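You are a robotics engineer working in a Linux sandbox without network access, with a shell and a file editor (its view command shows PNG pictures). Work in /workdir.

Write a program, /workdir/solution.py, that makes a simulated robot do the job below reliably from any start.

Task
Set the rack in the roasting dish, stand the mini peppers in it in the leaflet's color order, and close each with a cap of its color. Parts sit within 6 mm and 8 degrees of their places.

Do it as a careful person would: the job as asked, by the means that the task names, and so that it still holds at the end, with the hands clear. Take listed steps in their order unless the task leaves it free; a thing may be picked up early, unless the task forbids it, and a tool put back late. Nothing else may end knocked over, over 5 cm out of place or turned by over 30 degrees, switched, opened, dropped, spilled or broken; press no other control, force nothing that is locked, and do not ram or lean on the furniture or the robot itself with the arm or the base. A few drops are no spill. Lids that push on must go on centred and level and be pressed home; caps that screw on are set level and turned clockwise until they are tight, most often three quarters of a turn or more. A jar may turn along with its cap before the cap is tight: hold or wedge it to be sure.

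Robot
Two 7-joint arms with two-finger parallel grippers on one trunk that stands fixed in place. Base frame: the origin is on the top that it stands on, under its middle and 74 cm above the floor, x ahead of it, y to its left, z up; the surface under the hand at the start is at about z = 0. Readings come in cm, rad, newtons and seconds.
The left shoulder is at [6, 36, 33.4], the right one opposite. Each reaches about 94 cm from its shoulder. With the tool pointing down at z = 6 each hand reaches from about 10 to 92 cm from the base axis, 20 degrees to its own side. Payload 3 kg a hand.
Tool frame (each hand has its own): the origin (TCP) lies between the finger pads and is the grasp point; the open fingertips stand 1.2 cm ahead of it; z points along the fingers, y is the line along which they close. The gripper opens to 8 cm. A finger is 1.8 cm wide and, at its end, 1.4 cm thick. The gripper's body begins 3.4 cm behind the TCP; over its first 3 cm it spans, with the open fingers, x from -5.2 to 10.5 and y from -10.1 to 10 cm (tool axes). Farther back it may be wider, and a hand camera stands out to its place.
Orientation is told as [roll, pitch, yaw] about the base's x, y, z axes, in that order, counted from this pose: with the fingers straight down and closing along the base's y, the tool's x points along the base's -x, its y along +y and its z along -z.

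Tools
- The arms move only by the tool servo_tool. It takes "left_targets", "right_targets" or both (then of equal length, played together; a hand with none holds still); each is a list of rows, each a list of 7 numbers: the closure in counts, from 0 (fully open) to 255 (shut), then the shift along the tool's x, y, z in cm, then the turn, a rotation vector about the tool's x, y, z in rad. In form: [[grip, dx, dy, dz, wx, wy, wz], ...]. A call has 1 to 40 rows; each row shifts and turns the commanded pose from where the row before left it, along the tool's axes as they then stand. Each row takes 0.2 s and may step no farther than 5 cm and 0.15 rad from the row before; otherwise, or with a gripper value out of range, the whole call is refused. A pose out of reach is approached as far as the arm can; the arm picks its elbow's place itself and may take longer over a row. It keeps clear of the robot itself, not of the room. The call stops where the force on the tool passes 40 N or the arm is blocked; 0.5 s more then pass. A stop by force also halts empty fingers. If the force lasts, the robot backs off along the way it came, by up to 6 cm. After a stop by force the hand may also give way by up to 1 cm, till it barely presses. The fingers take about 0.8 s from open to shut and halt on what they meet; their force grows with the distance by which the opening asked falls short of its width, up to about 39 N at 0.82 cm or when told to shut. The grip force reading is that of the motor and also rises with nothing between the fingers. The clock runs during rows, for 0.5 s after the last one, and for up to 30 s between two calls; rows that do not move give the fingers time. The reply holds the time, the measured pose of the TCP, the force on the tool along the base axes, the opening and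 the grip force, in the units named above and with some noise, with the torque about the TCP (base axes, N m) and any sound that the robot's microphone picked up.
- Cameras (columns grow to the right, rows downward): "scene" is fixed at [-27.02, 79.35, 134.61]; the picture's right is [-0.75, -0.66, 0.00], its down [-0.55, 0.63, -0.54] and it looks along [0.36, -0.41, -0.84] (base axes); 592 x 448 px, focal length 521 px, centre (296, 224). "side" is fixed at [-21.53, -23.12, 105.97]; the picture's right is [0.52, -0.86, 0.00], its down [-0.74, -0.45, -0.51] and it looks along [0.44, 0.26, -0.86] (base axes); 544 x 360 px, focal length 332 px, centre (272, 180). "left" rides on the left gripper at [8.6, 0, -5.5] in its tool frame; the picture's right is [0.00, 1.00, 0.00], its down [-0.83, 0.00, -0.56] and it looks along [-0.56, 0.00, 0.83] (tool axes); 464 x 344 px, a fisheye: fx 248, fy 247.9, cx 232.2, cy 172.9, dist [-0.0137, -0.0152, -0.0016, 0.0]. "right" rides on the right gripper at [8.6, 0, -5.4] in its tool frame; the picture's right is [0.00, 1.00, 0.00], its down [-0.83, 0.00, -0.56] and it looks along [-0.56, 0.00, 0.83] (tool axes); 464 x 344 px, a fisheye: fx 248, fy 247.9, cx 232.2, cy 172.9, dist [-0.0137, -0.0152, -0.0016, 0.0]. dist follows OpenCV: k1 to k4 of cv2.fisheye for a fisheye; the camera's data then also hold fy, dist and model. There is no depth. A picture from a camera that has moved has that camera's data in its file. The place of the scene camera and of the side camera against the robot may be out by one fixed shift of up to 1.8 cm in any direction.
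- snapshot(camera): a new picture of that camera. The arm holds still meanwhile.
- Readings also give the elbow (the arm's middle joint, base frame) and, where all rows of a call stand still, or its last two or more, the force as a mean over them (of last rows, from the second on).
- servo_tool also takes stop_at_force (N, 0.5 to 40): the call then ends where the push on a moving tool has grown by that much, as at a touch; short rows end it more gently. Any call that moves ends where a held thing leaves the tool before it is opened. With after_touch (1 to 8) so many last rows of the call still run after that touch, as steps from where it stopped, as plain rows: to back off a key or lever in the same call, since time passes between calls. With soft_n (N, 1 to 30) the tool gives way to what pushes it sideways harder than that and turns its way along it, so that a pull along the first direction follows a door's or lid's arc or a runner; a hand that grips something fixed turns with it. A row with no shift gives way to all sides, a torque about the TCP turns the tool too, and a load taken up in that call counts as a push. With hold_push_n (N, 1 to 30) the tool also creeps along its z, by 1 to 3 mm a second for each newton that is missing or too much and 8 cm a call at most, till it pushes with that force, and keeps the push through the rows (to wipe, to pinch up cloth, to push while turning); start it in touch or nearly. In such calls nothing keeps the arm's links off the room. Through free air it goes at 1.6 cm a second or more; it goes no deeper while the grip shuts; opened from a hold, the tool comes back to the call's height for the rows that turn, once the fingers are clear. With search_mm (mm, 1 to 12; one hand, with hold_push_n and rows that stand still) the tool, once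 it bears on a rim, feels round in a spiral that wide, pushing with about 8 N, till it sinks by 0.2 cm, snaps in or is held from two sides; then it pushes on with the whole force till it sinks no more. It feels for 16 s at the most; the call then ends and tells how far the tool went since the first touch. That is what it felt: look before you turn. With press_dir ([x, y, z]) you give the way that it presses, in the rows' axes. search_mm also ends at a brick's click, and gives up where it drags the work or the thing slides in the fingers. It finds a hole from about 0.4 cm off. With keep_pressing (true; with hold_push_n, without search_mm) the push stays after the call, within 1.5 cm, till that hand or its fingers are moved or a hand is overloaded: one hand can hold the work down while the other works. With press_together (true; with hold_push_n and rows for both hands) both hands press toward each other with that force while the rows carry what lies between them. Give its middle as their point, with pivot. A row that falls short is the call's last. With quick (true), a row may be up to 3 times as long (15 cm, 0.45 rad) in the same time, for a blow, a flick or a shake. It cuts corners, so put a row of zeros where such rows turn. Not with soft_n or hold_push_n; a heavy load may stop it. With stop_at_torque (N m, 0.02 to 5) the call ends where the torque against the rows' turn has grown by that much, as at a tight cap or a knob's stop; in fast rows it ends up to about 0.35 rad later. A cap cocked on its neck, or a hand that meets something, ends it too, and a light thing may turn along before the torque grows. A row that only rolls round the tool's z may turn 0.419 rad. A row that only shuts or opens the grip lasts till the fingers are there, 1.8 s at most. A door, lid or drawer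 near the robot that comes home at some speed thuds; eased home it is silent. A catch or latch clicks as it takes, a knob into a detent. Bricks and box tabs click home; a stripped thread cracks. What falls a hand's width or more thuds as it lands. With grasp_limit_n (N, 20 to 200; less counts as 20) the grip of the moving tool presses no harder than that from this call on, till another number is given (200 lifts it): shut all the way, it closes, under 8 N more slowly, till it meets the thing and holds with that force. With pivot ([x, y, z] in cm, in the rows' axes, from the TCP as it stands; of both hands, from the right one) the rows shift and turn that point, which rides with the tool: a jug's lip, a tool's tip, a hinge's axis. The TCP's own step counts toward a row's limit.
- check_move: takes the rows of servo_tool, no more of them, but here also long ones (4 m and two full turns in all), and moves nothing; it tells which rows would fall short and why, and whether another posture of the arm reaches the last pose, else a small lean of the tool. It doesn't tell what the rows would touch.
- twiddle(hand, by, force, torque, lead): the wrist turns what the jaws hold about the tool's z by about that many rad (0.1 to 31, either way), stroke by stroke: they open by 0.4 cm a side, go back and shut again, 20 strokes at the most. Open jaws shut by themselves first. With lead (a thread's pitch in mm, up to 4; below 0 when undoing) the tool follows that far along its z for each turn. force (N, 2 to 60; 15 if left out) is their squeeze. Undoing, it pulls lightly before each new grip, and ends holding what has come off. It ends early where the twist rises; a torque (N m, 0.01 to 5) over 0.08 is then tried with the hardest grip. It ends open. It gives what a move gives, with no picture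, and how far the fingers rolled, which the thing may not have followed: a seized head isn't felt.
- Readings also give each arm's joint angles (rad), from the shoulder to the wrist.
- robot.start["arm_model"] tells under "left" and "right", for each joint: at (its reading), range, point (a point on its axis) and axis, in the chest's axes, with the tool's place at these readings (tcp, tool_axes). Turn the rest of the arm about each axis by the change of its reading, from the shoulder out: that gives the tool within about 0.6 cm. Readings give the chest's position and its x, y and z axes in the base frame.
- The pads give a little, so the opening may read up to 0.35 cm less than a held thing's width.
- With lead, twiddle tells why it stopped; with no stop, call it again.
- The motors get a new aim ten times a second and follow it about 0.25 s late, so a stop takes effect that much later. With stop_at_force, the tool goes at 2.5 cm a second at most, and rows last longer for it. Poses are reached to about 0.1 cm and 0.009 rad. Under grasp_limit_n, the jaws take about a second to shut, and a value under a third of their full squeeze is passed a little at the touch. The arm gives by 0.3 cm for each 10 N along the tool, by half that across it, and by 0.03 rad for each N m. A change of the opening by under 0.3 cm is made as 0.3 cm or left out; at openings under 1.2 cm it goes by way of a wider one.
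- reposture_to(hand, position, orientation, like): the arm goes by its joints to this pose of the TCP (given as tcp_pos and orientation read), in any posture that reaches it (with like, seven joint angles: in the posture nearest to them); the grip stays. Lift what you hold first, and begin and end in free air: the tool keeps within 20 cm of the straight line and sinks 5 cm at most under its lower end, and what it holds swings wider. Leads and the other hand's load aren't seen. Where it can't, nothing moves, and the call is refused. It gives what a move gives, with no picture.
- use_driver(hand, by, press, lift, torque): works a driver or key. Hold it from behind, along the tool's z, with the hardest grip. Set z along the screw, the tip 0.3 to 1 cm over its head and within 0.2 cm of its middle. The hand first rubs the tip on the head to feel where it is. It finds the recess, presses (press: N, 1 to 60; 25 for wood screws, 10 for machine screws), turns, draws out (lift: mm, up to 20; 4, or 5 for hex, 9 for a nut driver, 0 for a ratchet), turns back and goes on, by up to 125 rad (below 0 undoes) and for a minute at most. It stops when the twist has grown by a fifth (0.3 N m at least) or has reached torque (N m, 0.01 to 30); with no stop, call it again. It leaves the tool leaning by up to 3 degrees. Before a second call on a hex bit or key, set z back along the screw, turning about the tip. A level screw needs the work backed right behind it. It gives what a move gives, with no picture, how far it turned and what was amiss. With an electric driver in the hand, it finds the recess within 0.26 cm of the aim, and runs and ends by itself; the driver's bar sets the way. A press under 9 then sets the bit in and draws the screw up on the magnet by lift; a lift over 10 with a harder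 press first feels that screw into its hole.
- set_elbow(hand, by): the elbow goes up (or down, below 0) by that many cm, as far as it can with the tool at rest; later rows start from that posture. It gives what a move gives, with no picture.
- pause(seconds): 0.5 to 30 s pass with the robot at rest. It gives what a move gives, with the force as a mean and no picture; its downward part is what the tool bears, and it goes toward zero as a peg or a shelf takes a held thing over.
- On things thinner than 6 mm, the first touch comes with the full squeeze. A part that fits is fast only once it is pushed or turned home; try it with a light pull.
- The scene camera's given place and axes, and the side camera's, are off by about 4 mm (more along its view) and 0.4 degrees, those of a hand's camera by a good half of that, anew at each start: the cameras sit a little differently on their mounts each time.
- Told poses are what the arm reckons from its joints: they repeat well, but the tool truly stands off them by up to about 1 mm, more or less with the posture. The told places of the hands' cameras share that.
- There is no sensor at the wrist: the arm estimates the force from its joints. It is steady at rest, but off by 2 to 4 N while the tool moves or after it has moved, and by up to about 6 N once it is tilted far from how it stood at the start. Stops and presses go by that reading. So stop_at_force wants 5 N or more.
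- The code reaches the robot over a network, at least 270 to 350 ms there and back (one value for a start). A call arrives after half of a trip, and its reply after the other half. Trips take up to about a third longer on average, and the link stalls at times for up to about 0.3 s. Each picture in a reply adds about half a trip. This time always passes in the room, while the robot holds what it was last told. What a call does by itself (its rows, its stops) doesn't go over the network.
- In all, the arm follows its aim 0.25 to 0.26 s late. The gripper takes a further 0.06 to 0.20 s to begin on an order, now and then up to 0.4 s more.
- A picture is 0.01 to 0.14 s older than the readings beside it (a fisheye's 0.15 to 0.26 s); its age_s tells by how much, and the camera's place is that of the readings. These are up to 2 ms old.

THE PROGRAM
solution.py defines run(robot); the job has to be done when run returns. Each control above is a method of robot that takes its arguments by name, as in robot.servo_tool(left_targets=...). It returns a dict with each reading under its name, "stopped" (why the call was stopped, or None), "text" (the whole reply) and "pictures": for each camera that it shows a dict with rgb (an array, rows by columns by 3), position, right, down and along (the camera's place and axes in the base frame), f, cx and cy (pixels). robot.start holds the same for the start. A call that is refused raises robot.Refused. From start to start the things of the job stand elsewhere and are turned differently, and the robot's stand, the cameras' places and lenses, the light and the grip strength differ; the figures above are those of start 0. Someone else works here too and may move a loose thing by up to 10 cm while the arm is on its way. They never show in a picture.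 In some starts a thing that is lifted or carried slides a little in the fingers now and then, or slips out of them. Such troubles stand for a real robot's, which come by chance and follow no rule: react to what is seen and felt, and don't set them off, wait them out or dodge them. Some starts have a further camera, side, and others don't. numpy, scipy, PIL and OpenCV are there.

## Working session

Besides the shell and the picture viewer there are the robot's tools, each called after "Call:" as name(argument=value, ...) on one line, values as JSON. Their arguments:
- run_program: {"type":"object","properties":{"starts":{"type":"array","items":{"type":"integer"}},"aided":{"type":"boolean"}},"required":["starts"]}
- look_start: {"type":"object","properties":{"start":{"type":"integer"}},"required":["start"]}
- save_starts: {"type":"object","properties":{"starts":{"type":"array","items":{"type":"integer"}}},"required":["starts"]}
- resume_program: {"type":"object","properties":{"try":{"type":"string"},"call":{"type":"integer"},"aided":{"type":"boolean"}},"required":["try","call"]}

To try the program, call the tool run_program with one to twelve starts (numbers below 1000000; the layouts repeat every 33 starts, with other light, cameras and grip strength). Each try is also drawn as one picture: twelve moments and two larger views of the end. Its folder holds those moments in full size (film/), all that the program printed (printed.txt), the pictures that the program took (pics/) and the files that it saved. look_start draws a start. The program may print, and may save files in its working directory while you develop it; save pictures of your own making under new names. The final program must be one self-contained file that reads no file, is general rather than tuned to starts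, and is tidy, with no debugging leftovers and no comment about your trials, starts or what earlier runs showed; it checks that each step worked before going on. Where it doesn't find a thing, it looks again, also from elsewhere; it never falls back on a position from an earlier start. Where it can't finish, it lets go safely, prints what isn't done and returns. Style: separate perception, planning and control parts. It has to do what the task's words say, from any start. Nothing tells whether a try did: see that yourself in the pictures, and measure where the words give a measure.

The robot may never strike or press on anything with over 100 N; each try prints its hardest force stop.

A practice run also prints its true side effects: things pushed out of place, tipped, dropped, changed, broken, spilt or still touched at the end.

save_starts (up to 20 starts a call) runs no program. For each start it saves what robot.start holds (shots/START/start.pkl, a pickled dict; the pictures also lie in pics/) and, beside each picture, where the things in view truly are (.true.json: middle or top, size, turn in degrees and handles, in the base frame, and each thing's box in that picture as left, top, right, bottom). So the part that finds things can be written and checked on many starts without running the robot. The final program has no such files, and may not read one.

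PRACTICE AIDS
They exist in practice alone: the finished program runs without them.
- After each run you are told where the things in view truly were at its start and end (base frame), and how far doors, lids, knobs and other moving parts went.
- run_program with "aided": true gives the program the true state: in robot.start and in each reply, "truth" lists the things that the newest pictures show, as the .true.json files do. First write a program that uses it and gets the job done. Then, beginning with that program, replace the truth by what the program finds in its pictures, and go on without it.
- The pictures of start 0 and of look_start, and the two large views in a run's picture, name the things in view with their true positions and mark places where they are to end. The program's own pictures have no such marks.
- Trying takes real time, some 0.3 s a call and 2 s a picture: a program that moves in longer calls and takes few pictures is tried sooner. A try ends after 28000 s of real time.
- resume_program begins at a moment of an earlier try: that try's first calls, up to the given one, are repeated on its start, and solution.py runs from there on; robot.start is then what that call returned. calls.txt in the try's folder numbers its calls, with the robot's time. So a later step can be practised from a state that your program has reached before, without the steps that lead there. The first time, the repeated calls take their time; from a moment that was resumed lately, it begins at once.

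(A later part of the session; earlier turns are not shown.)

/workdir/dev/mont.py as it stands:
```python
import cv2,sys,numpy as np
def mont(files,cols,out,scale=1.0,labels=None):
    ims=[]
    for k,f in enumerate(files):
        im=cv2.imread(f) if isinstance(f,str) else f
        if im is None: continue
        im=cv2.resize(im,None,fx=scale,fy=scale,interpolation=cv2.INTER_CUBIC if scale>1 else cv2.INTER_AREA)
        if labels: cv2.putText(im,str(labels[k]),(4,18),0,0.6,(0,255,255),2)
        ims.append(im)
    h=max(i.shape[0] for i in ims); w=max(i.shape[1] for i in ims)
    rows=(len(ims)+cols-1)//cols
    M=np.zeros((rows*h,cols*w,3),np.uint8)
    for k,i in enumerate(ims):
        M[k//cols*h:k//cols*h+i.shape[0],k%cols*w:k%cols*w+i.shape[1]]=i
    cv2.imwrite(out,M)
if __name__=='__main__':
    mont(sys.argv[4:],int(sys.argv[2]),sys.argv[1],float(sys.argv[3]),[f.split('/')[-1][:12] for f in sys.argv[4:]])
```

```bash
cd /workdir && cat src/10_model.py src/35_eyes.py
```

```text
# ----------------------------------------------------------------------------------------------
# The things of the job
# ----------------------------------------------------------------------------------------------

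COLOURS = ("red", "orange", "yellow", "green")

DISH_HALF, DISH_RIM, DISH_FLOOR, DISH_WALL = (17.25, 9.5), 3.4, 0.4, 0.3
RACK_HALF, RACK_TOP = (16.65, 8.9), 2.4
KNOB_RADIUS, KNOB_TOP = 0.87, 5.0
HOLES, HOLE_RADIUS = grid((4.3, -4.3), (12.0, 4.0, -4.0, -12.0))[:, ::-1], 2.55
BOARD_HALVES, BOARD_TOP = ((16.4, 8.95), (15.85, 8.0)), 1.0
SHEET_WIDTH, SHEET_HEIGHT, SHEET_LEAN, SHEET_FOOT = 42.0, 29.7, np.radians(25), 20.0
PLAN_SCALE = (0.304, 0.318)     # of the leaflet's drawing of the rack from above
SNAG_RADIUS = 6.0               # how far a part may roll at a tight spot
NEAR_CORNER = np.array([66.0, -51.0])   # until the walls have been seen, the arms keep within this


@dataclass(frozen=True, eq=False)
class Shape:
    """A kind of part. Its origin is the middle of its bottom, and its z points to its top."""
    name: str
    middle: float           # height of its middle
    profile: tuple = ()     # (height, radius) of the coloured skin, which has four lobes
    rests: tuple = (0.0,)   # tilts at which it lies still
    play: float = 0.3       # how far off the middle of its seat it may be set down


RACK = Shape("rack", RACK_TOP)
PEPPER = Shape("pepper", 2.9, ((0.0, 1.25), (0.35, 1.74), (1.1, 2.07), (2.4, 2.36), (4.2, 2.55), (5.6, 2.5)),
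               rests=(0.0, np.radians(85), np.pi), play=0.25)
CAP = Shape("cap", 1.2, ((0.7, 2.39), (1.2, 2.37), (1.67, 2.11), (2.03, 1.42)),
            rests=(0.0, np.radians(27), np.radians(130)), play=0.15)
PLUG, CALYX, STEM = ((0.0, 1.35), (0.7, 1.65)), ((1.9, 1.0),), ((2.2, 0.5), (3.9, 0.8))
PEPPER_HEIGHT, LOBES = 5.6, 0.028
PEPPER_LEAN, CAP_LEAN = 0.7, 0.9    # of one that has toppled against the edge of a hole, or between peppers
MOUTH = ((PEPPER_HEIGHT, 1.94),)


@dataclass(eq=False)
class Part:
    shape: Shape
    colour: str
    pose: np.ndarray
    views: list = field(default_factory=list)   # the latest pictures that show it at this pose
    score: float = 0.0                          # how well it matched them, up to 1
    proven: bool = False                        # seen well from two places, or held
    tint: float = 0.0                           # the evidence that it is orange rather than red

    @property
    def centre(self):
        return self.pose[:3, 3] + self.shape.middle * self.pose[:3, 2]

    @property
    def oddness(self):
        """From 0 at a tilt at which the part lies still to 1 at one at which it needs a prop."""
        return np.clip(np.abs(np.array(self.shape.rests) - tilt_of(self.pose)).min() / 0.3 - 0.5, 0, 1)

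    @property
    def credit(self):
        return self.score - 0.15 * self.oddness

    def become(self, other):
        vars(self).update(vars(other))

    def add_tint(self, tint):
        self.tint += tint
        if self.colour in ("red", "orange"):
            self.colour = "orange" if self.tint > 0 else "red"

    def __str__(self):
        return f"{self.colour} {self.shape.name}"


def atop(pepper):
    """The pose of a cap that closes an upright pepper."""
    mouth = apply(pepper.pose, [(0, 0, PEPPER_HEIGHT)])[0]
    return flat_pose(*mouth[:2], yaw_of(pepper.pose), DISH_FLOOR + PEPPER_HEIGHT - PLUG[1][0])


@dataclass
class World:
    """What is known of the table. Dish, rack and boards have their x along their long side."""
    corner: np.ndarray = field(default_factory=NEAR_CORNER.copy)
    leaflet: np.ndarray = None
    order: list = None                              # the colour of each hole
    dish: np.ndarray = None
    rack: np.ndarray = None                         # None while it is carried
    boards: list = field(default_factory=list)      # (half sizes, pose)
    parts: list = field(default_factory=list)       # the peppers and caps that are not being carried
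    doubts: set = field(default_factory=set)        # "dish" or "rack", if it may have been moved
    snags: list = field(default_factory=list)       # spots from which a part could not be taken

    def without(self, part):
        return replace(self, rack=None if part.shape is RACK else self.rack,
                       parts=[other for other in self.parts if other is not part])

    def rack_part(self):
        return Part(RACK, "steel", self.rack)

    def rack_seated(self):
        if self.rack is None:
            return False
        miss = to_local(self.dish, self.rack[:3, 3]) - DISH_FLOOR * UP
        return np.all(np.abs(miss) < (0.9, 0.9, 0.3)) and tilt_of(self.rack) < 0.02

    def rack_seat(self, rack):
        """Where the rack belongs, the same way round as at a pose that it has."""
        return self.dish @ flat_pose(0, 0, np.pi * (dot(rack[:3, 0], self.dish[:3, 0]) < 0), DISH_FLOOR)

    def in_dish(self, part):
        return within(self.dish, DISH_HALF, part.centre)

    def over_the_rack(self, point):
        return self.rack is not None and within(self.rack, RACK_HALF, point)

    def over_a_hole(self, point, play=1.5):
        return np.linalg.norm(to_local(self.rack, point)[:2] - HOLES, axis=1).min() < play

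    def in_a_hole(self, part):
        """Whether the part is a pepper that stands on the dish's floor in one of the rack's holes."""
        return (part.shape is PEPPER and self.rack_seated() and tilt_of(part.pose) < 0.25
                and part.pose[2, 3] < DISH_FLOOR + 1.0 and self.over_a_hole(part.centre, 1.2))

    def filled(self):
        """Whether peppers stand in the rack; it then can only move along with the dish."""
        return any(map(self.in_a_hole, self.parts))

    def is_capped(self, part):
        return part.shape is PEPPER and any(
            cap.shape is CAP and np.linalg.norm(to_local(part.pose, cap.centre) - (PEPPER_HEIGHT + 0.5) * UP) < 2.0
            for cap in self.parts)

    def pepper_under(self, part):
        """If the part is a cap that sits on a pepper in a hole, be it cocked: that pepper."""
        if part.shape is CAP and tilt_of(part.pose) < 0.6:
            for pepper in filter(self.in_a_hole, self.parts):
                if np.linalg.norm(to_local(atop(pepper), part.centre) - CAP.middle * UP) < 1.5:
                    return pepper
        return None

    def seat(self, shape, hole):
        """Where the pepper of a hole belongs, or its cap."""
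        if shape is PEPPER:
            return flat_pose(*apply(self.rack, [(*HOLES[hole], 0)])[0, :2], yaw_of(self.rack), DISH_FLOOR)
        return atop(self.seated(PEPPER, hole))

    def aim(self, shape, hole):
        """A seat, shifted within its play so that the offsets of rack, pepper and cap don't add up."""
        seat = self.seat(shape, hole)
        shifts = apply(self.dish, np.c_[HOLES, np.zeros(len(HOLES))]) - seat[:3, 3] * (1, 1, 0)
        shift = min(shifts, key=np.linalg.norm)
        return pose(shift * shape.play / max(np.linalg.norm(shift), RACK.play)) @ seat

    def seated(self, shape, hole):
        """The part that sits as it should at a hole, or None."""
        if not self.rack_seated() or (shape is CAP and not self.seated(PEPPER, hole)):
            return None
        seat = self.seat(shape, hole)
        for part in self.parts:
            miss = part.centre - apply(seat, [(0, 0, shape.middle)])[0]
            if (part.shape is shape and part.colour == self.order[hole] and np.linalg.norm(miss[:2]) < 0.9
                    and abs(miss[2]) < 0.5 and tilt_of(part.pose) < np.radians(8)):
                return part
        return None

    def open_holes(self, shape):
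        return [hole for hole in range(len(HOLES)) if not self.seated(shape, hole)]

    def loose(self, shape):
        """The proven parts of a shape that have yet to be placed: of each colour the likeliest two in all."""
        placed = [self.seated(shape, hole) for hole in range(len(HOLES))]
        loose = []
        for colour in COLOURS:
            alike = [part for part in self.parts if part.shape is shape and part.colour == colour]
            alike.sort(key=lambda part: (part not in placed, not part.proven, -part.score))
            loose += [part for part in alike[:self.order.count(colour)] if part.proven and part not in placed]
        return loose

    def strays(self):
        """The parts that lie at a snag, or have fallen into the dish but neither into a hole nor onto a pepper."""
        return [part for shape in (PEPPER, CAP) for part in self.loose(shape)
                if any(np.linalg.norm(part.centre - snag) < SNAG_RADIUS for snag in self.snags)
                or self.in_dish(part) and not (self.in_a_hole(part) or self.pepper_under(part))]

    def clear_snags(self, spot):
        self.snags = [snag for snag in self.snags if np.linalg.norm(spot - snag) > SNAG_RADIUS]

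    def missing(self, shape):
        return len(self.open_holes(shape)) - len(self.loose(shape))

    def next_shape(self):
        if not self.rack_seated():
            return RACK
        return PEPPER if self.open_holes(PEPPER) else CAP

    def undone(self):
        if self.order is None:
            return ["the rack", "all peppers", "all caps"]
        return ["the rack"] * (not self.rack_seated()) + [
            f"{self.order[hole]} {shape.name} {hole + 1}" for shape in (PEPPER, CAP) for hole in self.open_holes(shape)]

# ----------------------------------------------------------------------------------------------
# Perception: keeping the world up to date
# ----------------------------------------------------------------------------------------------

FAIR_SUPPORT, GOOD_SUPPORT, FAIR_LIKENESS = 0.4, 0.5, 0.6
STAYS_PUT = springs((0.2, 0.2, 1e-3), (1e-4, 1e-4, 0.015))
ANYHOW = springs((5.0, 5.0, 2.0), (0.15, 0.15, 0.3))


def table_spots(yaws):
    return grid(np.arange(10, 72, 2), np.arange(-64, 92, 2), np.radians(yaws))


def find_furnishings(world, views):
    """Look for whichever of rack, dish, walls, leaflet and boards is still unknown."""
    def if_likely(outline, T):
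        return T if T is not None and likeness(outline, views, T) > FAIR_LIKENESS else None

    any_way = table_spots(np.arange(-180, 0, 7.5))
    if world.rack is None:
        world.rack = if_likely(RACK_EDGES, locate(RACK_EDGES, views, any_way))
    if world.dish is None:
        dish = locate(DISH_EDGES, views, clear_of([world.rack], any_way))
        world.dish = None if dish is None else if_likely(DISH_EDGES, best_lengthwise(views, dish))
    world.corner = find_corner(views)
    if world.leaflet is None:
        spots = table_spots(np.arange(-45, 46, 7.5))
        spots = spots[(spots[:, 0] > 26) & (spots[:, 0] < world.corner[0] - 10)]
        world.leaflet = if_likely(SHEET_EDGES, locate(SHEET_EDGES, views, spots))
    while world.rack is not None and world.dish is not None:
        spots = clear_of([world.rack, world.dish, *dict(world.boards).values()], any_way)
        found = {half: if_likely(outline, locate(outline, views, spots))
                 for half, outline in BOARD_EDGES.items() if half not in dict(world.boards)}
        found = [(half, T) for half, T in found.items() if T is not None]
        if not found:
            break
        world.boards.append(max(found, key=lambda board: likeness(BOARD_EDGES[board[0]], views, board[1])))


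def sighting(outline, view, T, enough):
    """The pose as a new picture sharpens it, and whether the picture confirms it (None: can't tell)."""
    distance = np.linalg.norm(T[:3, 3] - view.eye)
    if distance > 48.0 or tally(outline, [view], T)[1] < 25:
        return T, None
    sharper = refine_outline(outline, [view], T, STAYS_PUT, (0.6, 0.4, 0.3))
    hits, in_sight = tally(outline, [view], sharper, clarity=0.5)
    if hits < enough * in_sight:
        return T, False if distance < 40.0 else None
    return sharper if distance < 40.0 else T, True


def update_furnishings(world, view):
    """Sharpen dish and rack by a picture, or doubt them. Gives whether it shows the dish unmoved."""
    mark(view, view.crowded, world, world.parts)
    seated, verdicts = world.rack_seated(), {}
    if world.rack is not None:
        rack, verdicts["rack"] = sighting(RACK_EDGES_IN_DISH if seated else RACK_EDGES_ANYWHERE, view, world.rack, 0.8)
        if seated:
            world.dish = rack @ np.linalg.inv(world.rack) @ world.dish
        world.rack = rack
    dish, verdicts["dish"] = sighting(DISH_EDGES, view, world.dish, 0.55)
    if not world.filled() or verdicts["rack"]:
        world.dish = dish
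    if seated and verdicts["rack"]:
        return True
    world.doubts |= {name for name, verdict in verdicts.items() if verdict is False}
    return bool(verdicts["dish"])


def spots_round(T):
    shifts = np.arange(-12, 13, 1.5)
    return grid(shifts, shifts, np.radians(np.arange(-30, 31, 6))) + (*T[:2, 3], yaw_of(T))


def shift_between(T, other):
    """About how far the ends of a long thing lie apart at two poses."""
    return np.linalg.norm(difference(T, other) * (1, 1, 1, 15, 15, 15))


def find_dish_again(world, view):
    """Find the dish near its last place; what is in it has gone along. Gives whether it had stayed."""
    view.crowded[:] = 0
    stayed = refine_outline(DISH_EDGES, [view], world.dish, STAYS_PUT, (0.6, 0.4, 0.3))
    dish = locate(DISH_EDGES, [view], spots_round(world.dish))
    dish = best_lengthwise([view], stayed if dish is None else dish)
    if dish_merit([view], dish) < dish_merit([view], stayed) + 0.15:
        dish = stayed
    if support(DISH_EDGES, [view], dish) < FAIR_SUPPORT:
        return False
    moved, move = shift_between(dish, world.dish) > 0.6, dish @ np.linalg.inv(world.dish)
    if moved:
        world.rack = move @ world.rack if world.rack_seated() else world.rack
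        for part in filter(world.in_dish, world.parts):
            part.pose, part.views = move @ part.pose, []
    if moved or not world.filled():
        world.dish = dish
    return not moved


def find_rack_again(world, view):
    """Find the rack near its last place, be it on something. Gives whether it had stayed."""
    if world.filled():
        return find_dish_again(world, view)
    x, y, yaw = *world.rack[:2, 3], yaw_of(world.rack)
    starts = [world.rack, locate(RACK_EDGES, [view], spots_round(world.rack)), world.rack_seat(world.rack)]
    starts += [flat_pose(x + dx, y + dy, yaw, z) for dx, dy, z in grid((-2, 0, 2), (-2, 0, 2), (0.5, 3.0))]
    fits = [refine_outline(RACK_EDGES_ANYWHERE, [view], T, ANYHOW, (1.5, 1.5, 1.0, 0.7, 0.5, 0.3))
            for T in starts if T is not None]
    rack = max(fits, key=partial(support, RACK_EDGES_ANYWHERE, [view]))
    if support(RACK_EDGES_ANYWHERE, [view], rack) < GOOD_SUPPORT:
        return False
    if tilt_of(rack) < 0.03 and rack[2, 3] < 0.9:
        level = DISH_FLOOR * within(world.dish, (2.0, 2.0), rack[:3, 3])
        rack = refine_outline(RACK_EDGES_ANYWHERE, [view], flat_pose(*rack[:2, 3], yaw_of(rack), level))
    moved, world.rack = shift_between(rack, world.rack) > 0.8, rack
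    return not moved


def find_in_hand(world, view, part):
    """A carried part as the picture of the hand that holds it shows it; it may have slid or swung."""
    if part.shape is RACK:
        stiffness = springs((0.4, 0.4, 0.4), (0.05, 0.05, 0.1))

        def fit(start):
            T = refine_outline(RACK_EDGES_ANYWHERE, [view], start, stiffness, (1.0, 0.7, 0.5, 0.3, 0.2, 0.2))
            return replace(part, pose=T, score=support(RACK_EDGES_ANYWHERE, [view], T))

        return best_after_slides(fit, view.tool, part.pose, (0, 0.6), (0, -0.12, 0.12), enough=0.8)

    stiffness = springs((0.3, 0.1, 0.3), (0.1, 0.25, 0.1), view.tool[:3, :3])
    spin = np.r_[0, 0, 0, part.pose[:3, 2]]
    stiffness -= 0.98 * np.outer(stiffness @ spin, stiffness @ spin) / (spin @ stiffness @ spin)
    backdrop = Backdrop(replace(world, rack=None), view, part, world.parts)

    def fit(start):
        reaches = (0.8, 0.6, 0.4, 0.3, 0.2, 0.2)
        return fit_part(replace(part, pose=start), [backdrop], reaches, lambda _: start, stiffness)

    drops = (0, 0.7, 1.4, 2.1) if part.shape is PEPPER else (0, 0.5)
    seen = best_after_slides(fit, view.tool, part.pose, drops, (0, -0.3, 0.3), enough=0.9)
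    seen.add_tint(backdrop.tint(seen) * (seen.score > FAIR_MATCH))
    return seen


def best_after_slides(fit, tool, T, drops, swings, enough):
    """The fit from a held pose or, if clearly better, from where a slide in the fingers would leave it."""
    best = None
    for swing, drop in grid(swings, drops):
        seen = fit(raised(tool @ pose(rotation=turn((0, 1, 0), swing)) @ np.linalg.inv(tool) @ T, -drop))
        if best is None or seen.score > best.score + 0.05:
            best = seen
        if best.score > enough:
            break
    return best


def clings(world, view, part):
    """Whether a part that was let go is still where the hand held it, on one finger or the other."""
    backdrop = Backdrop(replace(world, rack=None), view, part, [])
    return part.shape is not RACK and any(
        backdrop.match(replace(part, pose=pose(side * view.tool[:3, 1]) @ part.pose)) > 0.6 for side in (-0.6, 0, 0.6))


def mark_carried(view, part):
    """Rule the carried part out of a picture, so that it isn't taken for something on the table."""
    points = grid(*[(-half - 0.3, half + 0.3) for half in RACK_HALF], (0, RACK_TOP))
    if part.shape is RACK:
        points = apply(part.pose, np.linspace(points[:, None], points[None], 9).reshape(-1, 3))
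    else:
        points = part.centre + 1.15 * (body_points(part) - part.centre)
    if view.faces(part.centre):
        view.fill(view.carried, points, 1)
```

```bash
cd /workdir && P=runs/059_start388/pics && python3 dev/mont.py view/f388a.png 4 0.85 $P/296_right.png $P/304_right.png $P/309_right.png $P/316_left.png $P/325_left.png $P/330_left.png $P/334_left.png $P/341_left.png $P/346_left.png $P/352_left.png $P/354_left.png $P/357_left.png $P/359_left.png $P/361_left.png $P/364_left.png $P/366_left.png
```

```text
(no output)
```

View /workdir/view/f388a.png

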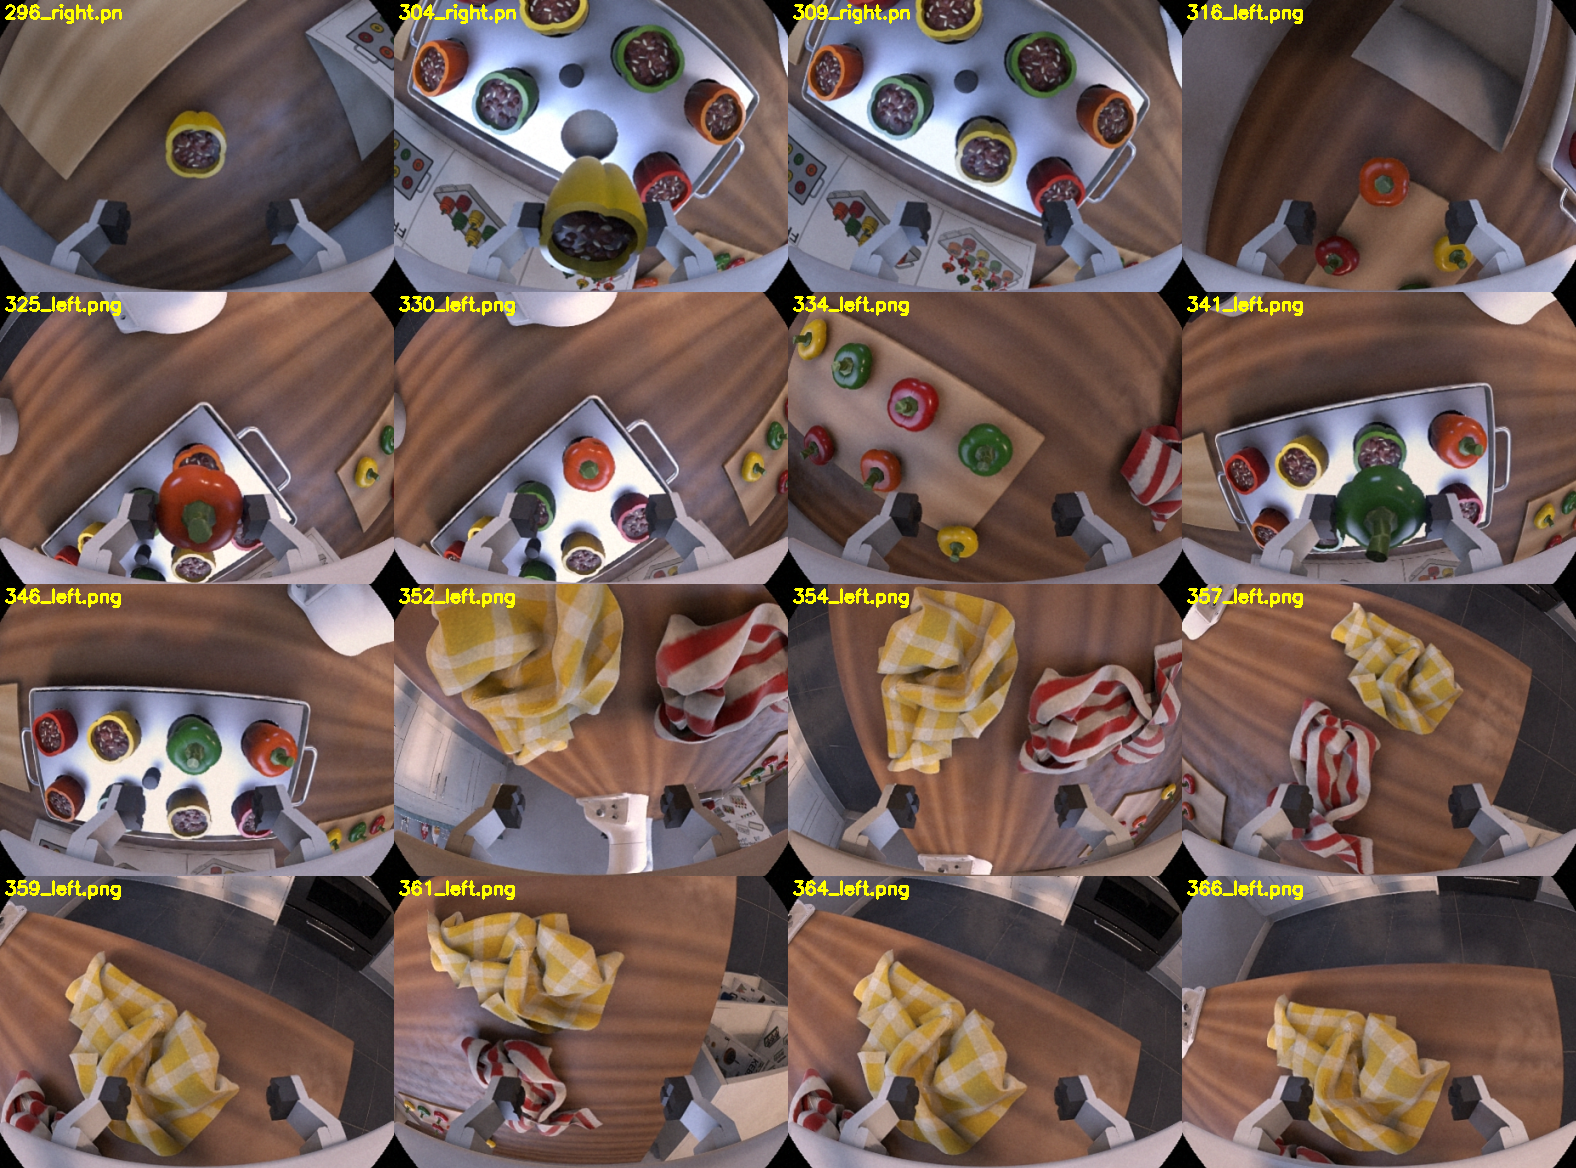

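```bash
cd /workdir && cat dev/logwrap.py dev/ov.py dev/showlog.py; ls runs/059_start388; cat runs/059_start388/pics/330_left.json; awk '{print $1,$2,$4}' runs/059_start388/calls.txt | sed -n 225,345p | tr '\n' ';'
```

```text
import pickle as _pk, time as _tm, traceback as _tb, builtins as _bi
_run = run
_OUT = []
def _t(*a):
    _OUT.append('#%d t%.0f c%.0f ' % (LOG.n, LOG.state['t'], _tm.process_time() - _T0) + ' '.join(str(x) for x in a))
def print(*a):
    _t('PRINT', *a); _bi.print('#%d' % LOG.n, *a)
def _r(x, n=1): return np.round(np.asarray(x, float), n).tolist()
def _p(p): return '%s c%s tilt%.0f s%.2f v%d' % (p, _r(p.centre, 2), np.degrees(tilt_of(p.pose)), p.score, len(p.views)) + ('' if p.proven else ' UNPROVEN')
def _stop(s): return '%s tcp%s z%s cost%.1f' % (s.hand, _r(s.tool[:3, 3]), _r(s.tool[:3, 2], 2), s.cost)
class _Logged:
    def __init__(s, r):
        s._r = r; s.start = r.start; s.Refused = r.Refused; s.log = []; s.state = r.start; s.n = 0; s.worlds = {}; s.qs = {}; s.likes = {}
    def __getattr__(s, name):
        def call(**kw):
            s.n += 1
            if 'like' in kw: s.likes[s.n] = kw['like']
            try: rep = getattr(s._r, name)(**kw)
            except s.Refused as e:
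                _t('REFUSED', name, kw.get('hand'), _r(kw.get('position', 0)), _r(kw.get('like', 0), 2), e); raise
            if 'left_tcp_pos' in rep: s.state = rep; s.qs[s.n] = {h: rep[h + '_joint angles'] for h in HANDS}
            h = kw.get('hand') or kw.get('camera') or ('left' if 'left_targets' in kw else 'right')
            if name != 'snapshot':
                _t('  ', name[:5], h, _r(rep[h + '_tcp_pos'], 2), 'gap', rep[h + '_finger_gap'], 'F', _r(rep[h + '_ft_force']),
                   {k: v for k, v in kw.items() if k not in ('left_targets', 'right_targets', 'hand', 'position', 'orientation', 'like')} or '',
                   'dq%s' % _r(np.array(rep[h + '_joint angles']) - kw['like'], 1) if 'like' in kw and np.abs(np.array(rep[h + '_joint angles']) - kw['like']).max() > 0.15 else '',
                   'STOP ' + rep['stopped'][:150] if rep.get('stopped') else '')
            extra = [l for l in rep['text'].split('\n') if not l.startswith(('left', 'right', 'chest', 't:', 'head', 'taken', 'stopped', 'stops so far', 'hardest press'))]
            if extra: _t('TEXT', extra)
            if name == 'snapshot':
                rep['state'] = {k: v for k, v in s.state.items() if k not in ('pictures', 'truth', 'text', 'arm_model')}
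                s.log.append(('#%d' % s.n, kw['camera'], rep))
            return rep
        return call
def _wrap(cls, name, before=None, after=None):
    f = getattr(cls, name)
    def g(self, *a, **k):
        m = before and before(self, *a, **k)
        if m is not None: _t(name, m)
        out = f(self, *a, **k)
        if after:
            m = after(self, out, *a, **k)
            if m is not None: _t(name, '->', m)
        return out
    setattr(cls, name, g)
def _dump(job):
    w = job.world
    return dict(corner=w.corner, leaflet=w.leaflet, order=w.order, dish=w.dish, rack=w.rack, boards=list(w.boards), mounts=dict(job.mounts),
                parts=[(p.shape.name, p.colour, p.pose, p.score, len(p.views)) for p in w.parts],
                load=job.load and (job.load.part.shape.name, job.load.part.colour, job.carried().pose, job.load.part.score))
def _after_look(job, view, *a, **k):
    LOG.worlds[len(LOG.log) - 1] = _dump(job); w = job.world
    m = 'pic%d %dP %dC dish%s' % (len(LOG.log) - 1, sum(p.shape is PEPPER for p in w.parts), sum(p.shape is CAP for p in w.parts), _r([*w.dish[:2, 3], np.degrees(yaw_of(w.dish))], 2))
    if w.rack is not None: m += ' rack%s' % _r([*w.rack[:3, 3], np.degrees(yaw_of(w.rack))], 2)
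    if job.load: m += ' LOAD ' + _p(job.carried()) + ' intool%s' % _r(job.load.in_tool[:3, 3], 2)
    return m
_wrap(Job, 'take_in', after=_after_look)
_wrap(Job, 'clear_up', before=lambda j: str(j.world.doubts) + _after_look(j, None) if j.world.doubts else None)
_wrap(Job, 'survey', after=lambda j, o: '\n   '.join([str(j.world.order)] + [_p(p) for p in j.world.parts]))
_wrap(Job, 'take', before=lambda j, t, *a: _p(t.part) + ' | ' + _stop(t.pick) + ' | ' + _stop(t.place))
_wrap(Job, 'release', before=lambda j, *a: _p(j.carried()))
_wrap(Job, 'plan_place', after=lambda j, o, *a: _stop(o) if o else 'None')
_wrap(Job, 'search', before=lambda j, *a: '')
_wrap(Planner, 'next_move', after=lambda j, o, *a: o and '%s hole %s cost %.1f' % (o.transfer.part, o.hole, o.transfer.cost))
_wrap(Job, 'stand_back', before=lambda j: '\n   '.join([''] + [_p(p) for p in j.world.parts]))
def run(robot):
    global LOG, _T0
    LOG = _Logged(robot); _T0 = _tm.process_time()
    try: _run(LOG)
    except Exception: print(_tb.format_exc()[-1200:])
    finally:
        _pk.dump(dict(start=robot.start, log=LOG.log, worlds=LOG.worlds, qs=LOG.qs, likes=LOG.likes), open('log.pkl', 'wb')); open('trace.txt', 'w').write('\n'.join(_OUT) + '\n')
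        _bi.print('cpu %.0f' % (_tm.process_time() - _T0), 'pics', len(LOG.log), 't', LOG.state['t'], 'MB', __import__('resource').getrusage(0).ru_maxrss >> 10)
"""ov.py RUN cols scale idx... : pictures with the believed world drawn in"""
import sys,pickle,numpy as np,cv2
sys.path.insert(0,'/workdir/dev')
import data; from data import S,dots,bright; from mont import mont
SH={'pepper':S.PEPPER,'cap':S.CAP,'rack':S.RACK}
_c={}
def getlog(run):
    if run not in _c: _c[run]=pickle.load(open(f'/workdir/runs/{run}/log.pkl','rb'))
    return _c[run]
def mkworld(d):
    W=S.World(corner=d['corner'],leaflet=d['leaflet'],order=d['order'],dish=d['dish'],rack=d['rack'],boards=list(d['boards']))
    W.parts=[S.Part(SH[s],c,T,[],sc) for s,c,T,sc,n in d['parts']]
    return W
def worldat(D,i):
    ks=[k for k in D['worlds'] if k<=i]; return D['worlds'][max(ks) if ks else min(D['worlds'])]
def mkview(D,i):
    t,h,r=D['log'][i];st=r['state'];d=worldat(D,i)
    if 'casts' not in D: D['casts']={k:[S.View(q['pictures'][k],k,data.tool_of(q['state'],k),8,np.eye(4)).cast for t2,k2,q in D['log'][:30] if k2==k] for k in S.HANDS}
    v=S.View(r['pictures'][h],h,data.tool_of(st,h),st[h+'_finger_gap'],d['mounts'][h],(),D['casts'][h]);v.bgr=np.dstack(v.maps["rgb"][::-1]).astype(np.uint8);v.tag=t;v.state=st
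    return v
COL={'red':(255,0,255),'orange':(0,200,255),'yellow':(255,255,255),'green':(255,255,0)}
def draw(W,v,load=None,sc=2):
    im=cv2.resize(bright(v.bgr),None,fx=sc,fy=sc,interpolation=cv2.INTER_CUBIC)
    if W.dish is not None: dots(im,v.project(S.DISH_EDGES.at(W.dish)[0]),(255,0,0),sc)
    if W.rack is not None: dots(im,v.project(S.RACK_EDGES.at(W.rack)[0]),(0,255,0),sc)
    for p in W.parts+([load] if load else []):
        if p.shape is S.RACK: dots(im,v.project(S.RACK_EDGES.at(p.pose)[0]),(0,255,0),sc);continue
        if S.dot(S.unit(p.centre-v.eye),v.frame[:3,2])<0.3: continue
        for pts,l in S.pieces(W,p,v.eye): dots(im,v.project(S.contour(v,pts,24)[0]),COL[p.colour],sc,0.8)
        u=v.project(p.centre)*sc;cv2.putText(im,'%s%.2f'%(p.shape.name[0],p.score),(int(u[0])-18,int(u[1])),0,0.42,(255,255,255),1,cv2.LINE_AA)
    return im
def show(run,idx,cols,scale,out='/workdir/view/a.png'):
    D=getlog(run);ims=[]
    for i in idx:
        d=worldat(D,i);W=mkworld(d);l=d['load']
        ims.append(draw(W,mkview(D,i),l and S.Part(SH[l[0]],l[1],l[2],[],l[3])))
    mont(ims,cols,out,scale/2,[f'{i} {D["log"][i][0]} {D["log"][i][1]}' for i in idx])
if __name__=='__main__': show(sys.argv[1],[int(a) for a in sys.argv[4:]],int(sys.argv[2]),float(sys.argv[3]))
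import sys,pickle,cv2;sys.path.insert(0,'dev')
from mont import mont
L=pickle.load(open(sys.argv[1]+'/log.pkl','rb'))['log']
sel=[int(a) for a in sys.argv[4:]] or range(len(L))
mont([L[i][2]['pictures'][L[i][1]]['rgb'][:,:,::-1].copy() for i in sel],int(sys.argv[2]),'view/a.png',float(sys.argv[3]),[f'{i} {L[i][0]}' for i in sel])
print([(i,l[0]) for i,l in enumerate(L)])
calls.txt
film
film.png
pics
printed.txt
solution.py
{"position": [22.01, 26.28, 25.43], "right": [0.6301, 0.7751, 0.0468], "down": [0.7682, -0.631, 0.108], "along": [0.1132, -0.032, -0.993], "f": 248.0, "cx": 232.2, "cy": 172.9, "fy": 247.9, "dist": [-0.0137, -0.0152, -0.0016, 0.0], "model": "fisheye", "age_s": 0.186}225 503.1 snapshot;226 504.7 servo_tool;227 509.6 servo_tool;228 510.9 servo_tool;229 513.0 servo_tool;230 513.3 snapshot;231 519.3 reposture_to;232 522.0 reposture_to;233 523.2 servo_tool;234 523.6 snapshot;235 529.6 reposture_to;236 530.1 snapshot;237 532.0 servo_tool;238 536.5 servo_tool;239 538.6 servo_tool;240 540.6 servo_tool;241 543.2 reposture_to;242 545.7 reposture_to;243 546.0 snapshot;244 547.6 servo_tool;245 552.5 servo_tool;246 553.8 servo_tool;247 555.9 servo_tool;248 556.2 snapshot;249 561.2 reposture_to;250 562.7 servo_tool;251 563.0 snapshot;252 566.1 servo_tool;253 570.3 servo_tool;254 572.4 servo_tool;255 574.4 servo_tool;256 576.1 reposture_to;257 578.3 reposture_to;258 578.7 snapshot;259 580.6 servo_tool;260 585.5 servo_tool;261 587.2 servo_tool;262 589.2 servo_tool;263 589.6 snapshot;264 592.9 reposture_to;265 595.2 reposture_to;266 598.4 reposture_to;267 601.0 reposture_to;268 602.3 servo_tool;269 602.7 snapshot;270 604.9 servo_tool;271 609.3 servo_tool;272 611.3 servo_tool;273 613.4 servo_tool;274 615.7 reposture_to;275 617.9 reposture_to;276 620.3 reposture_to;277 622.0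 reposture_to;278 622.4 snapshot;279 624.0 servo_tool;280 628.9 servo_tool;281 630.2 servo_tool;282 632.3 servo_tool;283 632.6 snapshot;284 637.0 reposture_to;285 639.2 servo_tool;286 639.5 snapshot;287 642.1 servo_tool;288 646.6 servo_tool;289 648.9 servo_tool;290 650.9 servo_tool;291 653.2 reposture_to;292 655.0 reposture_to;293 655.4 snapshot;294 657.4 servo_tool;295 662.3 servo_tool;296 664.6 servo_tool;297 666.7 servo_tool;298 667.0 snapshot;299 672.9 reposture_to;300 675.7 reposture_to;301 678.7 reposture_to;302 680.2 servo_tool;303 680.6 snapshot;304 683.4 reposture_to;305 683.7 snapshot;306 688.3 reposture_to;307 690.9 reposture_to;308 691.3 snapshot;309 698.3 reposture_to;310 698.8 snapshot;311 702.7 reposture_to;312 703.1 snapshot;313 708.8 reposture_to;314 709.2 snapshot;315 713.1 reposture_to;316 713.5 snapshot;317 718.9 reposture_to;318 719.2 snapshot;319 726.0 reposture_to;320 728.3 reposture_to;321 729.6 servo_tool;322 729.9 snapshot;323 733.6 reposture_to;324 735.8 reposture_to;325 736.1 snapshot;326 740.6 reposture_to;327 743.0 reposture_to;328 743.4 snapshot;329 747.8 reposture_to;330 750.1 reposture_to;331 752.5 reposture_to;332 752.9 snapshot;333 756.3 reposture_to;334 756.7 snapshot;335 759.8 servo_tool;336 764.0 servo_tool;337 768.4 servo_tool;338 770.2 servo_tool;339 772.4 servo_tool;340 772.7 snapshot;341 779.2 reposture_to;342 779.6 snapshot;343 782.5 reposture_to;344 782.9 snapshot;345 790.2 reposture_to;
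```

```bash
cd /workdir && cat src/20_view.py && python3 dev/build.py logwrap && md5sum dev/sol.py
```

```text
# ----------------------------------------------------------------------------------------------
# Perception: pictures, edges and the fit of a pose to them
# ----------------------------------------------------------------------------------------------

WARM, YELLOW, GREEN, DULL, HOLLOW, UNSURE = range(6)
LABELS = {"red": WARM, "orange": WARM, "yellow": YELLOW, "green": GREEN}
PALE_PATCH, PALE = grid((0.0, -0.4, -0.8), np.r_[-8:-5:0.25, 5:8:0.25], (-3.4,)), np.array([1.0, 1.0, 1.125])


def ramp(value, low, high):
    return np.clip((value - low) / (high - low), 0.0, 1.0)


def colour_maps(u, v, value):
    """How surely each pixel is red or orange, yellow, green, or none of them.

    u is its share of red over green, v of green over blue. Glare pales a bright skin, while wood
    and stuffing are reddest in the shade; so the bounds go by the pixel's value and by the wood.
    """
    def by_value(*bounds):
        return np.interp(value, (60, 130, 200), bounds)

    wooden = (u > 0.08) & (u < 0.38) & (v > -0.05) & (v < 0.3) & (value > 35)
    wood = np.percentile(u[wooden], 90) if wooden.sum() > 2000 else 0.27
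    margins = [np.minimum(u - by_value(0.17, 0.3, 0.55) * v - wood - by_value(0.13, 0.05, -0.06), u - 1.1 * v),
               np.minimum(v - 0.86 * u - by_value(0.12, 0.11, 0.06), u + 0.19 * v - 0.06),
               np.minimum(0.63 * v - u - by_value(0.09, 0.11, 0.13), 0.06 - u - 0.19 * v)]
    colours = [ramp(margin, -width, width) for margin, width in zip(margins, (0.06, 0.07, 0.07))]
    colours[YELLOW] *= 1 - cv2.dilate(colours[GREEN], np.ones((5, 5))) * (u < 0.12)
    return np.stack(colours + [1 - np.max(colours, 0)]).astype(np.float32)


def smooth(image):
    return cv2.split(cv2.GaussianBlur(image.astype(np.float32), (0, 0), 0.7))


@lru_cache(maxsize=12)
def maps_of(view):
    """The maps that things are looked for in. They are large, so only those last used are kept."""
    rgb = r, g, b = [np.minimum(channel / share, 255 / view.balance.max())
                     for channel, share in zip(smooth(view.image), view.balance)]
    value = np.maximum(np.maximum(r, g), b) + 6
    chroma = np.stack([r - g, g - b]) / value
    return {"rgb": rgb, "chroma": chroma, "colours": colour_maps(*chroma, value), "bright": np.log(value),
            "light": np.log(g + 6), "pale": np.log(b + 6), "warm": np.log((r + 6) / (b + 6))}


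def finger_hulls(gap):
    """Convex pieces (tool frame) that cover what a hand's camera sees of its own gripper."""
    tip = np.vstack([grid((-1.05, 1.05), (-0.1, 1.6), (1.4,)), grid((-1.2, 1.2), (-0.1, 2.1), (-0.9,))])
    root = np.vstack([grid((-1.2, 1.2), (0.2, 2.1), (-0.6,)), grid((-1.3, 1.3), (1.0, 3.1), (-3.6,))])
    fingers = [(piece + (0, gap / 2, 0)) * (1, side, 1) for piece in (tip, root) for side in (1, -1)]
    return fingers + [grid((-2.3, 2.3), (y, y + 1.5), (-3.15, -6.0)) for y in np.arange(-10.5, 10, 1.5)]


class View:
    """A picture of a hand's fisheye camera.

    Its masks tell where it shows the gripper (blind), a carried part and other parts (crowded).
    The camera's colour cast, as seen on the gripper's pale body now and before, is taken out of its maps.
    """

    def __init__(self, picture, hand, tool, gap, mount, screens=(), casts=()):
        axes = np.array([picture["right"], picture["down"], picture["along"]], float).T
        self.hand, self.tool, self.screens = hand, tool, list(screens)
        self.told = pose(picture["position"], Rotation.from_matrix(axes).as_matrix())
        self.frame = self.told @ mount
        self.focal = np.array([picture["f"], picture["fy"]], float)
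        self.centre = np.array([picture["cx"], picture["cy"]], float)
        self.lens = np.r_[np.asarray(picture["dist"], float)[::-1], 1.0]

        self.image = np.array(picture["rgb"])
        patch = np.array([lookup(channel, self.project(apply(tool, PALE_PATCH))) for channel in smooth(self.image)]) + 1
        patch = patch[:, (patch.min(0) > 15) & (patch.max(0) < 250)]
        self.cast = np.median(patch / patch[1], 1) / PALE if patch.size else np.ones(3)
        self.balance = np.median([*casts, self.cast], 0).astype(np.float32)

        rows, columns = np.indices(self.image.shape[:2])
        self.blind = (np.hypot(columns - self.centre[0], rows - self.centre[1]) > self.focal[0]).astype(np.uint8)
        self.carried, self.crowded = np.zeros_like(self.blind), np.zeros_like(self.blind)
        for hull in finger_hulls(gap):
            self.fill(self.blind, apply(tool, hull), 1)

    @property
    def eye(self):
        return self.frame[:3, 3]

    @property
    def maps(self):
        return maps_of(self)

    def faces(self, point):
        return dot(unit(point - self.eye), self.frame[:3, 2]) > 0.25

    def screened(self, points):
        """Whether one of the solids that the picture was told of hides each point."""
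        rays = np.linspace(self.eye, points, 16)[1:-1]
        return np.any([solid.distance(rays).min(0) < 1.0 for solid in self.screens], axis=0)

    def project(self, points):
        local = to_local(self.frame, points)
        across = np.linalg.norm(local[..., :2], axis=-1, keepdims=True) + 1e-9
        angle = np.arctan2(across, local[..., 2:])
        bent = angle * np.polyval(self.lens, np.minimum(angle, 1.3) ** 2)
        return local[..., :2] / across * bent * self.focal + self.centre

    def meet(self, pixels, height):
        """Where the rays of the pixels meet a level plane."""
        flat = (np.asarray(pixels, float) - self.centre) / self.focal
        bent = angle = np.linalg.norm(flat, axis=-1, keepdims=True) + 1e-9
        for _ in range(5):
            angle = bent / np.polyval(self.lens, angle ** 2)
        rays = np.concatenate([flat / bent * np.sin(angle), np.cos(angle)], -1) @ self.frame[:3, :3].T
        return self.eye + rays * (height - self.eye[2]) / np.minimum(rays[..., 2:], -1e-3)

    def fill(self, image, points, value):
        """Paint the convex outline of the points."""
        corners = cv2.convexHull(np.round(self.project(points) * 16).astype(np.int32))
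        cv2.fillConvexPoly(image, corners, int(value), cv2.LINE_8, 4)


def lookup(image, pixels, outside=0, order=0):
    return map_coordinates(image, (pixels[..., 1], pixels[..., 0]), order=order, cval=outside)


def falls(image, spots):
    """By how much the image falls at each spot of some search lines."""
    return -8.0 * gaussian_filter1d(lookup(image, spots, order=1), 1.6, axis=-1, order=1, mode="nearest")


def edge_offsets(fall, steps):
    """For each search line: where its nearest strong fall is, and how clear that is."""
    best = np.argmax((np.minimum(fall, 0.3 + 0.3 * fall) * np.exp(-(steps / steps[-1]) ** 2))[:, 1:-1], -1) + 1
    rows = np.arange(len(best))
    for _ in range(3):
        best = np.clip(best + np.sign(fall[rows, best + 1] - fall[rows, best - 1]).astype(int)
                       * (np.maximum(fall[rows, best + 1], fall[rows, best - 1]) > fall[rows, best]), 1, len(steps) - 2)
    before, peak, after = (fall[rows, best + shift] for shift in (-1, 0, 1))
    between = np.clip(0.5 * (before - after) / np.minimum(before - 2 * peak + after, -1e-6), -1, 1)
    return steps[best] + between * (steps[1] - steps[0]), ramp(peak, 0.04, 0.25)


@dataclass
class Edges:
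    """Points of a model, and how far (cm, along normal) a picture's edges lie from them."""
    view: View
    points: np.ndarray
    normals: np.ndarray
    offsets: np.ndarray
    clarity: np.ndarray
    weights: np.ndarray

    def levers(self, origin):
        return np.c_[self.normals, np.cross(self.points - origin, self.normals)]


def find_edges(view, points, normals, reach, signal):
    """Search across a contour. normals point out of it and across the line of sight."""
    pixels = view.project(points)
    per_cm = (view.project(points + 0.1 * normals) - pixels) / 0.1
    scale = np.linalg.norm(per_cm, axis=-1)
    half = int(2 * (reach * np.median(scale) + 3))
    steps = np.arange(-half, half + 1) / 2
    offsets, clarity = edge_offsets(signal(pixels[:, None] + steps[:, None] * unit(per_cm)[:, None]), steps)
    return Edges(view, points, normals, offsets / scale, clarity, clarity / (0.15 ** 2 + (1.5 / scale) ** 2))


def least_squares(rows, found, stiffness, pull, reach):
    """The step that best explains the offsets of the edges found, discounting outliers, against a spring."""
    offsets, weights = np.concatenate([e.offsets for e in found]), np.concatenate([e.weights for e in found])
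    step = np.zeros(rows.shape[1])
    for width in (2.0, 1.0, 0.6, 0.4):
        trust = weights / (1 + ((offsets - rows @ step) / (width * reach)) ** 2) ** 2
        step = np.linalg.solve(rows.T * trust @ rows + stiffness, rows.T @ (trust * offsets) + stiffness @ pull)
    return step


def difference(T, start):
    """The change that nudged() needs to take the start to the pose."""
    return np.r_[T[:3, 3] - start[:3, 3], Rotation.from_matrix(T[:3, :3] @ start[:3, :3].T).as_rotvec()]


def springs(shift, spin, axes=np.eye(3)):
    """A stiffness that lets a pose move by about so much along and about the given axes."""
    both = np.kron(np.eye(2), axes)
    return both @ np.diag(1 / np.r_[shift, spin] ** 2) @ both.T


def fit_pose(T, gather, anchor, stiffness, reaches):
    """Move a pose onto the edges that gather(pose, reach) finds; springs tie it to anchor(pose)."""
    for reach in reaches:
        found = gather(T, reach)
        if not found:
            break
        rows = np.vstack([e.levers(T[:3, 3]) for e in found])
        T = nudged(T, least_squares(rows, found, stiffness, difference(anchor(T), T), reach))
    return T


fc3a58b11418b3e24fa657009d38fde8  dev/sol.py
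```

Call:
run_program(starts=[388])

```text
start 388: the program ran to its end; ended at 778 s after 364 calls; force stops 0; side effects: none; picture: runs/060_start388/film.png
truly, at the start (base frame, cm): cream roasting dish middle [30.3, 11.5, 1.7], turned -90.0 degrees; steel pepper rack middle [27.5, 54.6, 2.5], turned -87.0 degrees; red mini pepper middle [16.4, -28.2, 2.8], turned 19.0 degrees; red pepper cap middle [54.6, 48.6, 2.9], turned -25.0 degrees; yellow mini pepper middle [35.6, -14.2, 3.8], turned -9.0 degrees; yellow pepper cap middle [44.0, 41.9, 2.9], turned -50.0 degrees; green mini pepper middle [34.4, -41.4, 3.8], turned 18.0 degrees; green pepper cap middle [44.0, 65.1, 2.9], turned -10.0 degrees; orange mini pepper middle [24.7, -31.5, 3.8], turned -15.0 degrees; orange pepper cap middle [52.0, 57.4, 2.9], turned 30.0 degrees; orange mini pepper middle [33.3, -23.5, 3.8], turned 10.0 degrees; orange pepper cap middle [54.6, 38.9, 2.9], turned -61.0 degrees; green mini pepper middle [17.5, -14.1, 2.8], turned -26.0 degrees; green pepper cap middle [44.0, 49.6, 2.9], turned 110.0 degrees; yellow mini pepper middle [27.1, -49.4, 2.3], turned 2.0 degrees; yellow pepper cap middle [55.3, 68.7, 2.9], turned -141.0 degrees
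truly, at the end (base frame, cm): cream roasting dish middle [30.3, 11.5, 1.7], turned -90.0 degrees; steel pepper rack middle [30.3, 11.4, 2.9], turned -90.0 degrees; red mini pepper middle [25.9, -0.5, 3.2], turned -149.0 degrees; red pepper cap middle [26.0, -0.4, 7.3], turned -47.0 degrees; yellow mini pepper middle [26.1, 7.5, 3.2], turned -62.0 degrees; yellow pepper cap middle [34.8, 15.6, 7.3], turned -48.0 degrees; green mini pepper middle [34.6, 7.6, 3.2], turned 55.0 degrees; green pepper cap middle [34.7, 7.7, 7.3], turned 148.0 degrees; orange mini pepper middle [26.1, 23.4, 3.2], turned -62.0 degrees; orange pepper cap middle [26.2, 23.5, 7.3], turned 81.0 degrees; orange mini pepper middle [34.7, -0.5, 3.2], turned 31.0 degrees; orange pepper cap middle [34.8, -0.5, 7.3], turned -146.0 degrees; green mini pepper middle [26.0, 15.6, 3.2], turned -100.0 degrees; green pepper cap middle [26.0, 15.7, 7.3], turned 19.0 degrees; yellow mini pepper middle [34.8, 15.6, 3.2], turned -47.0 degrees; yellow pepper cap middle [26.1, 7.6, 7.3], turned 103.0 degrees
#80 Trying again: the fingers closed to 0.0 cm on the green pepper.
#195 Trying again: the yellow pepper can't be taken as it lies.
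#364 The job is done.
cpu 83 pics 83 t 778.2 MB 321
```

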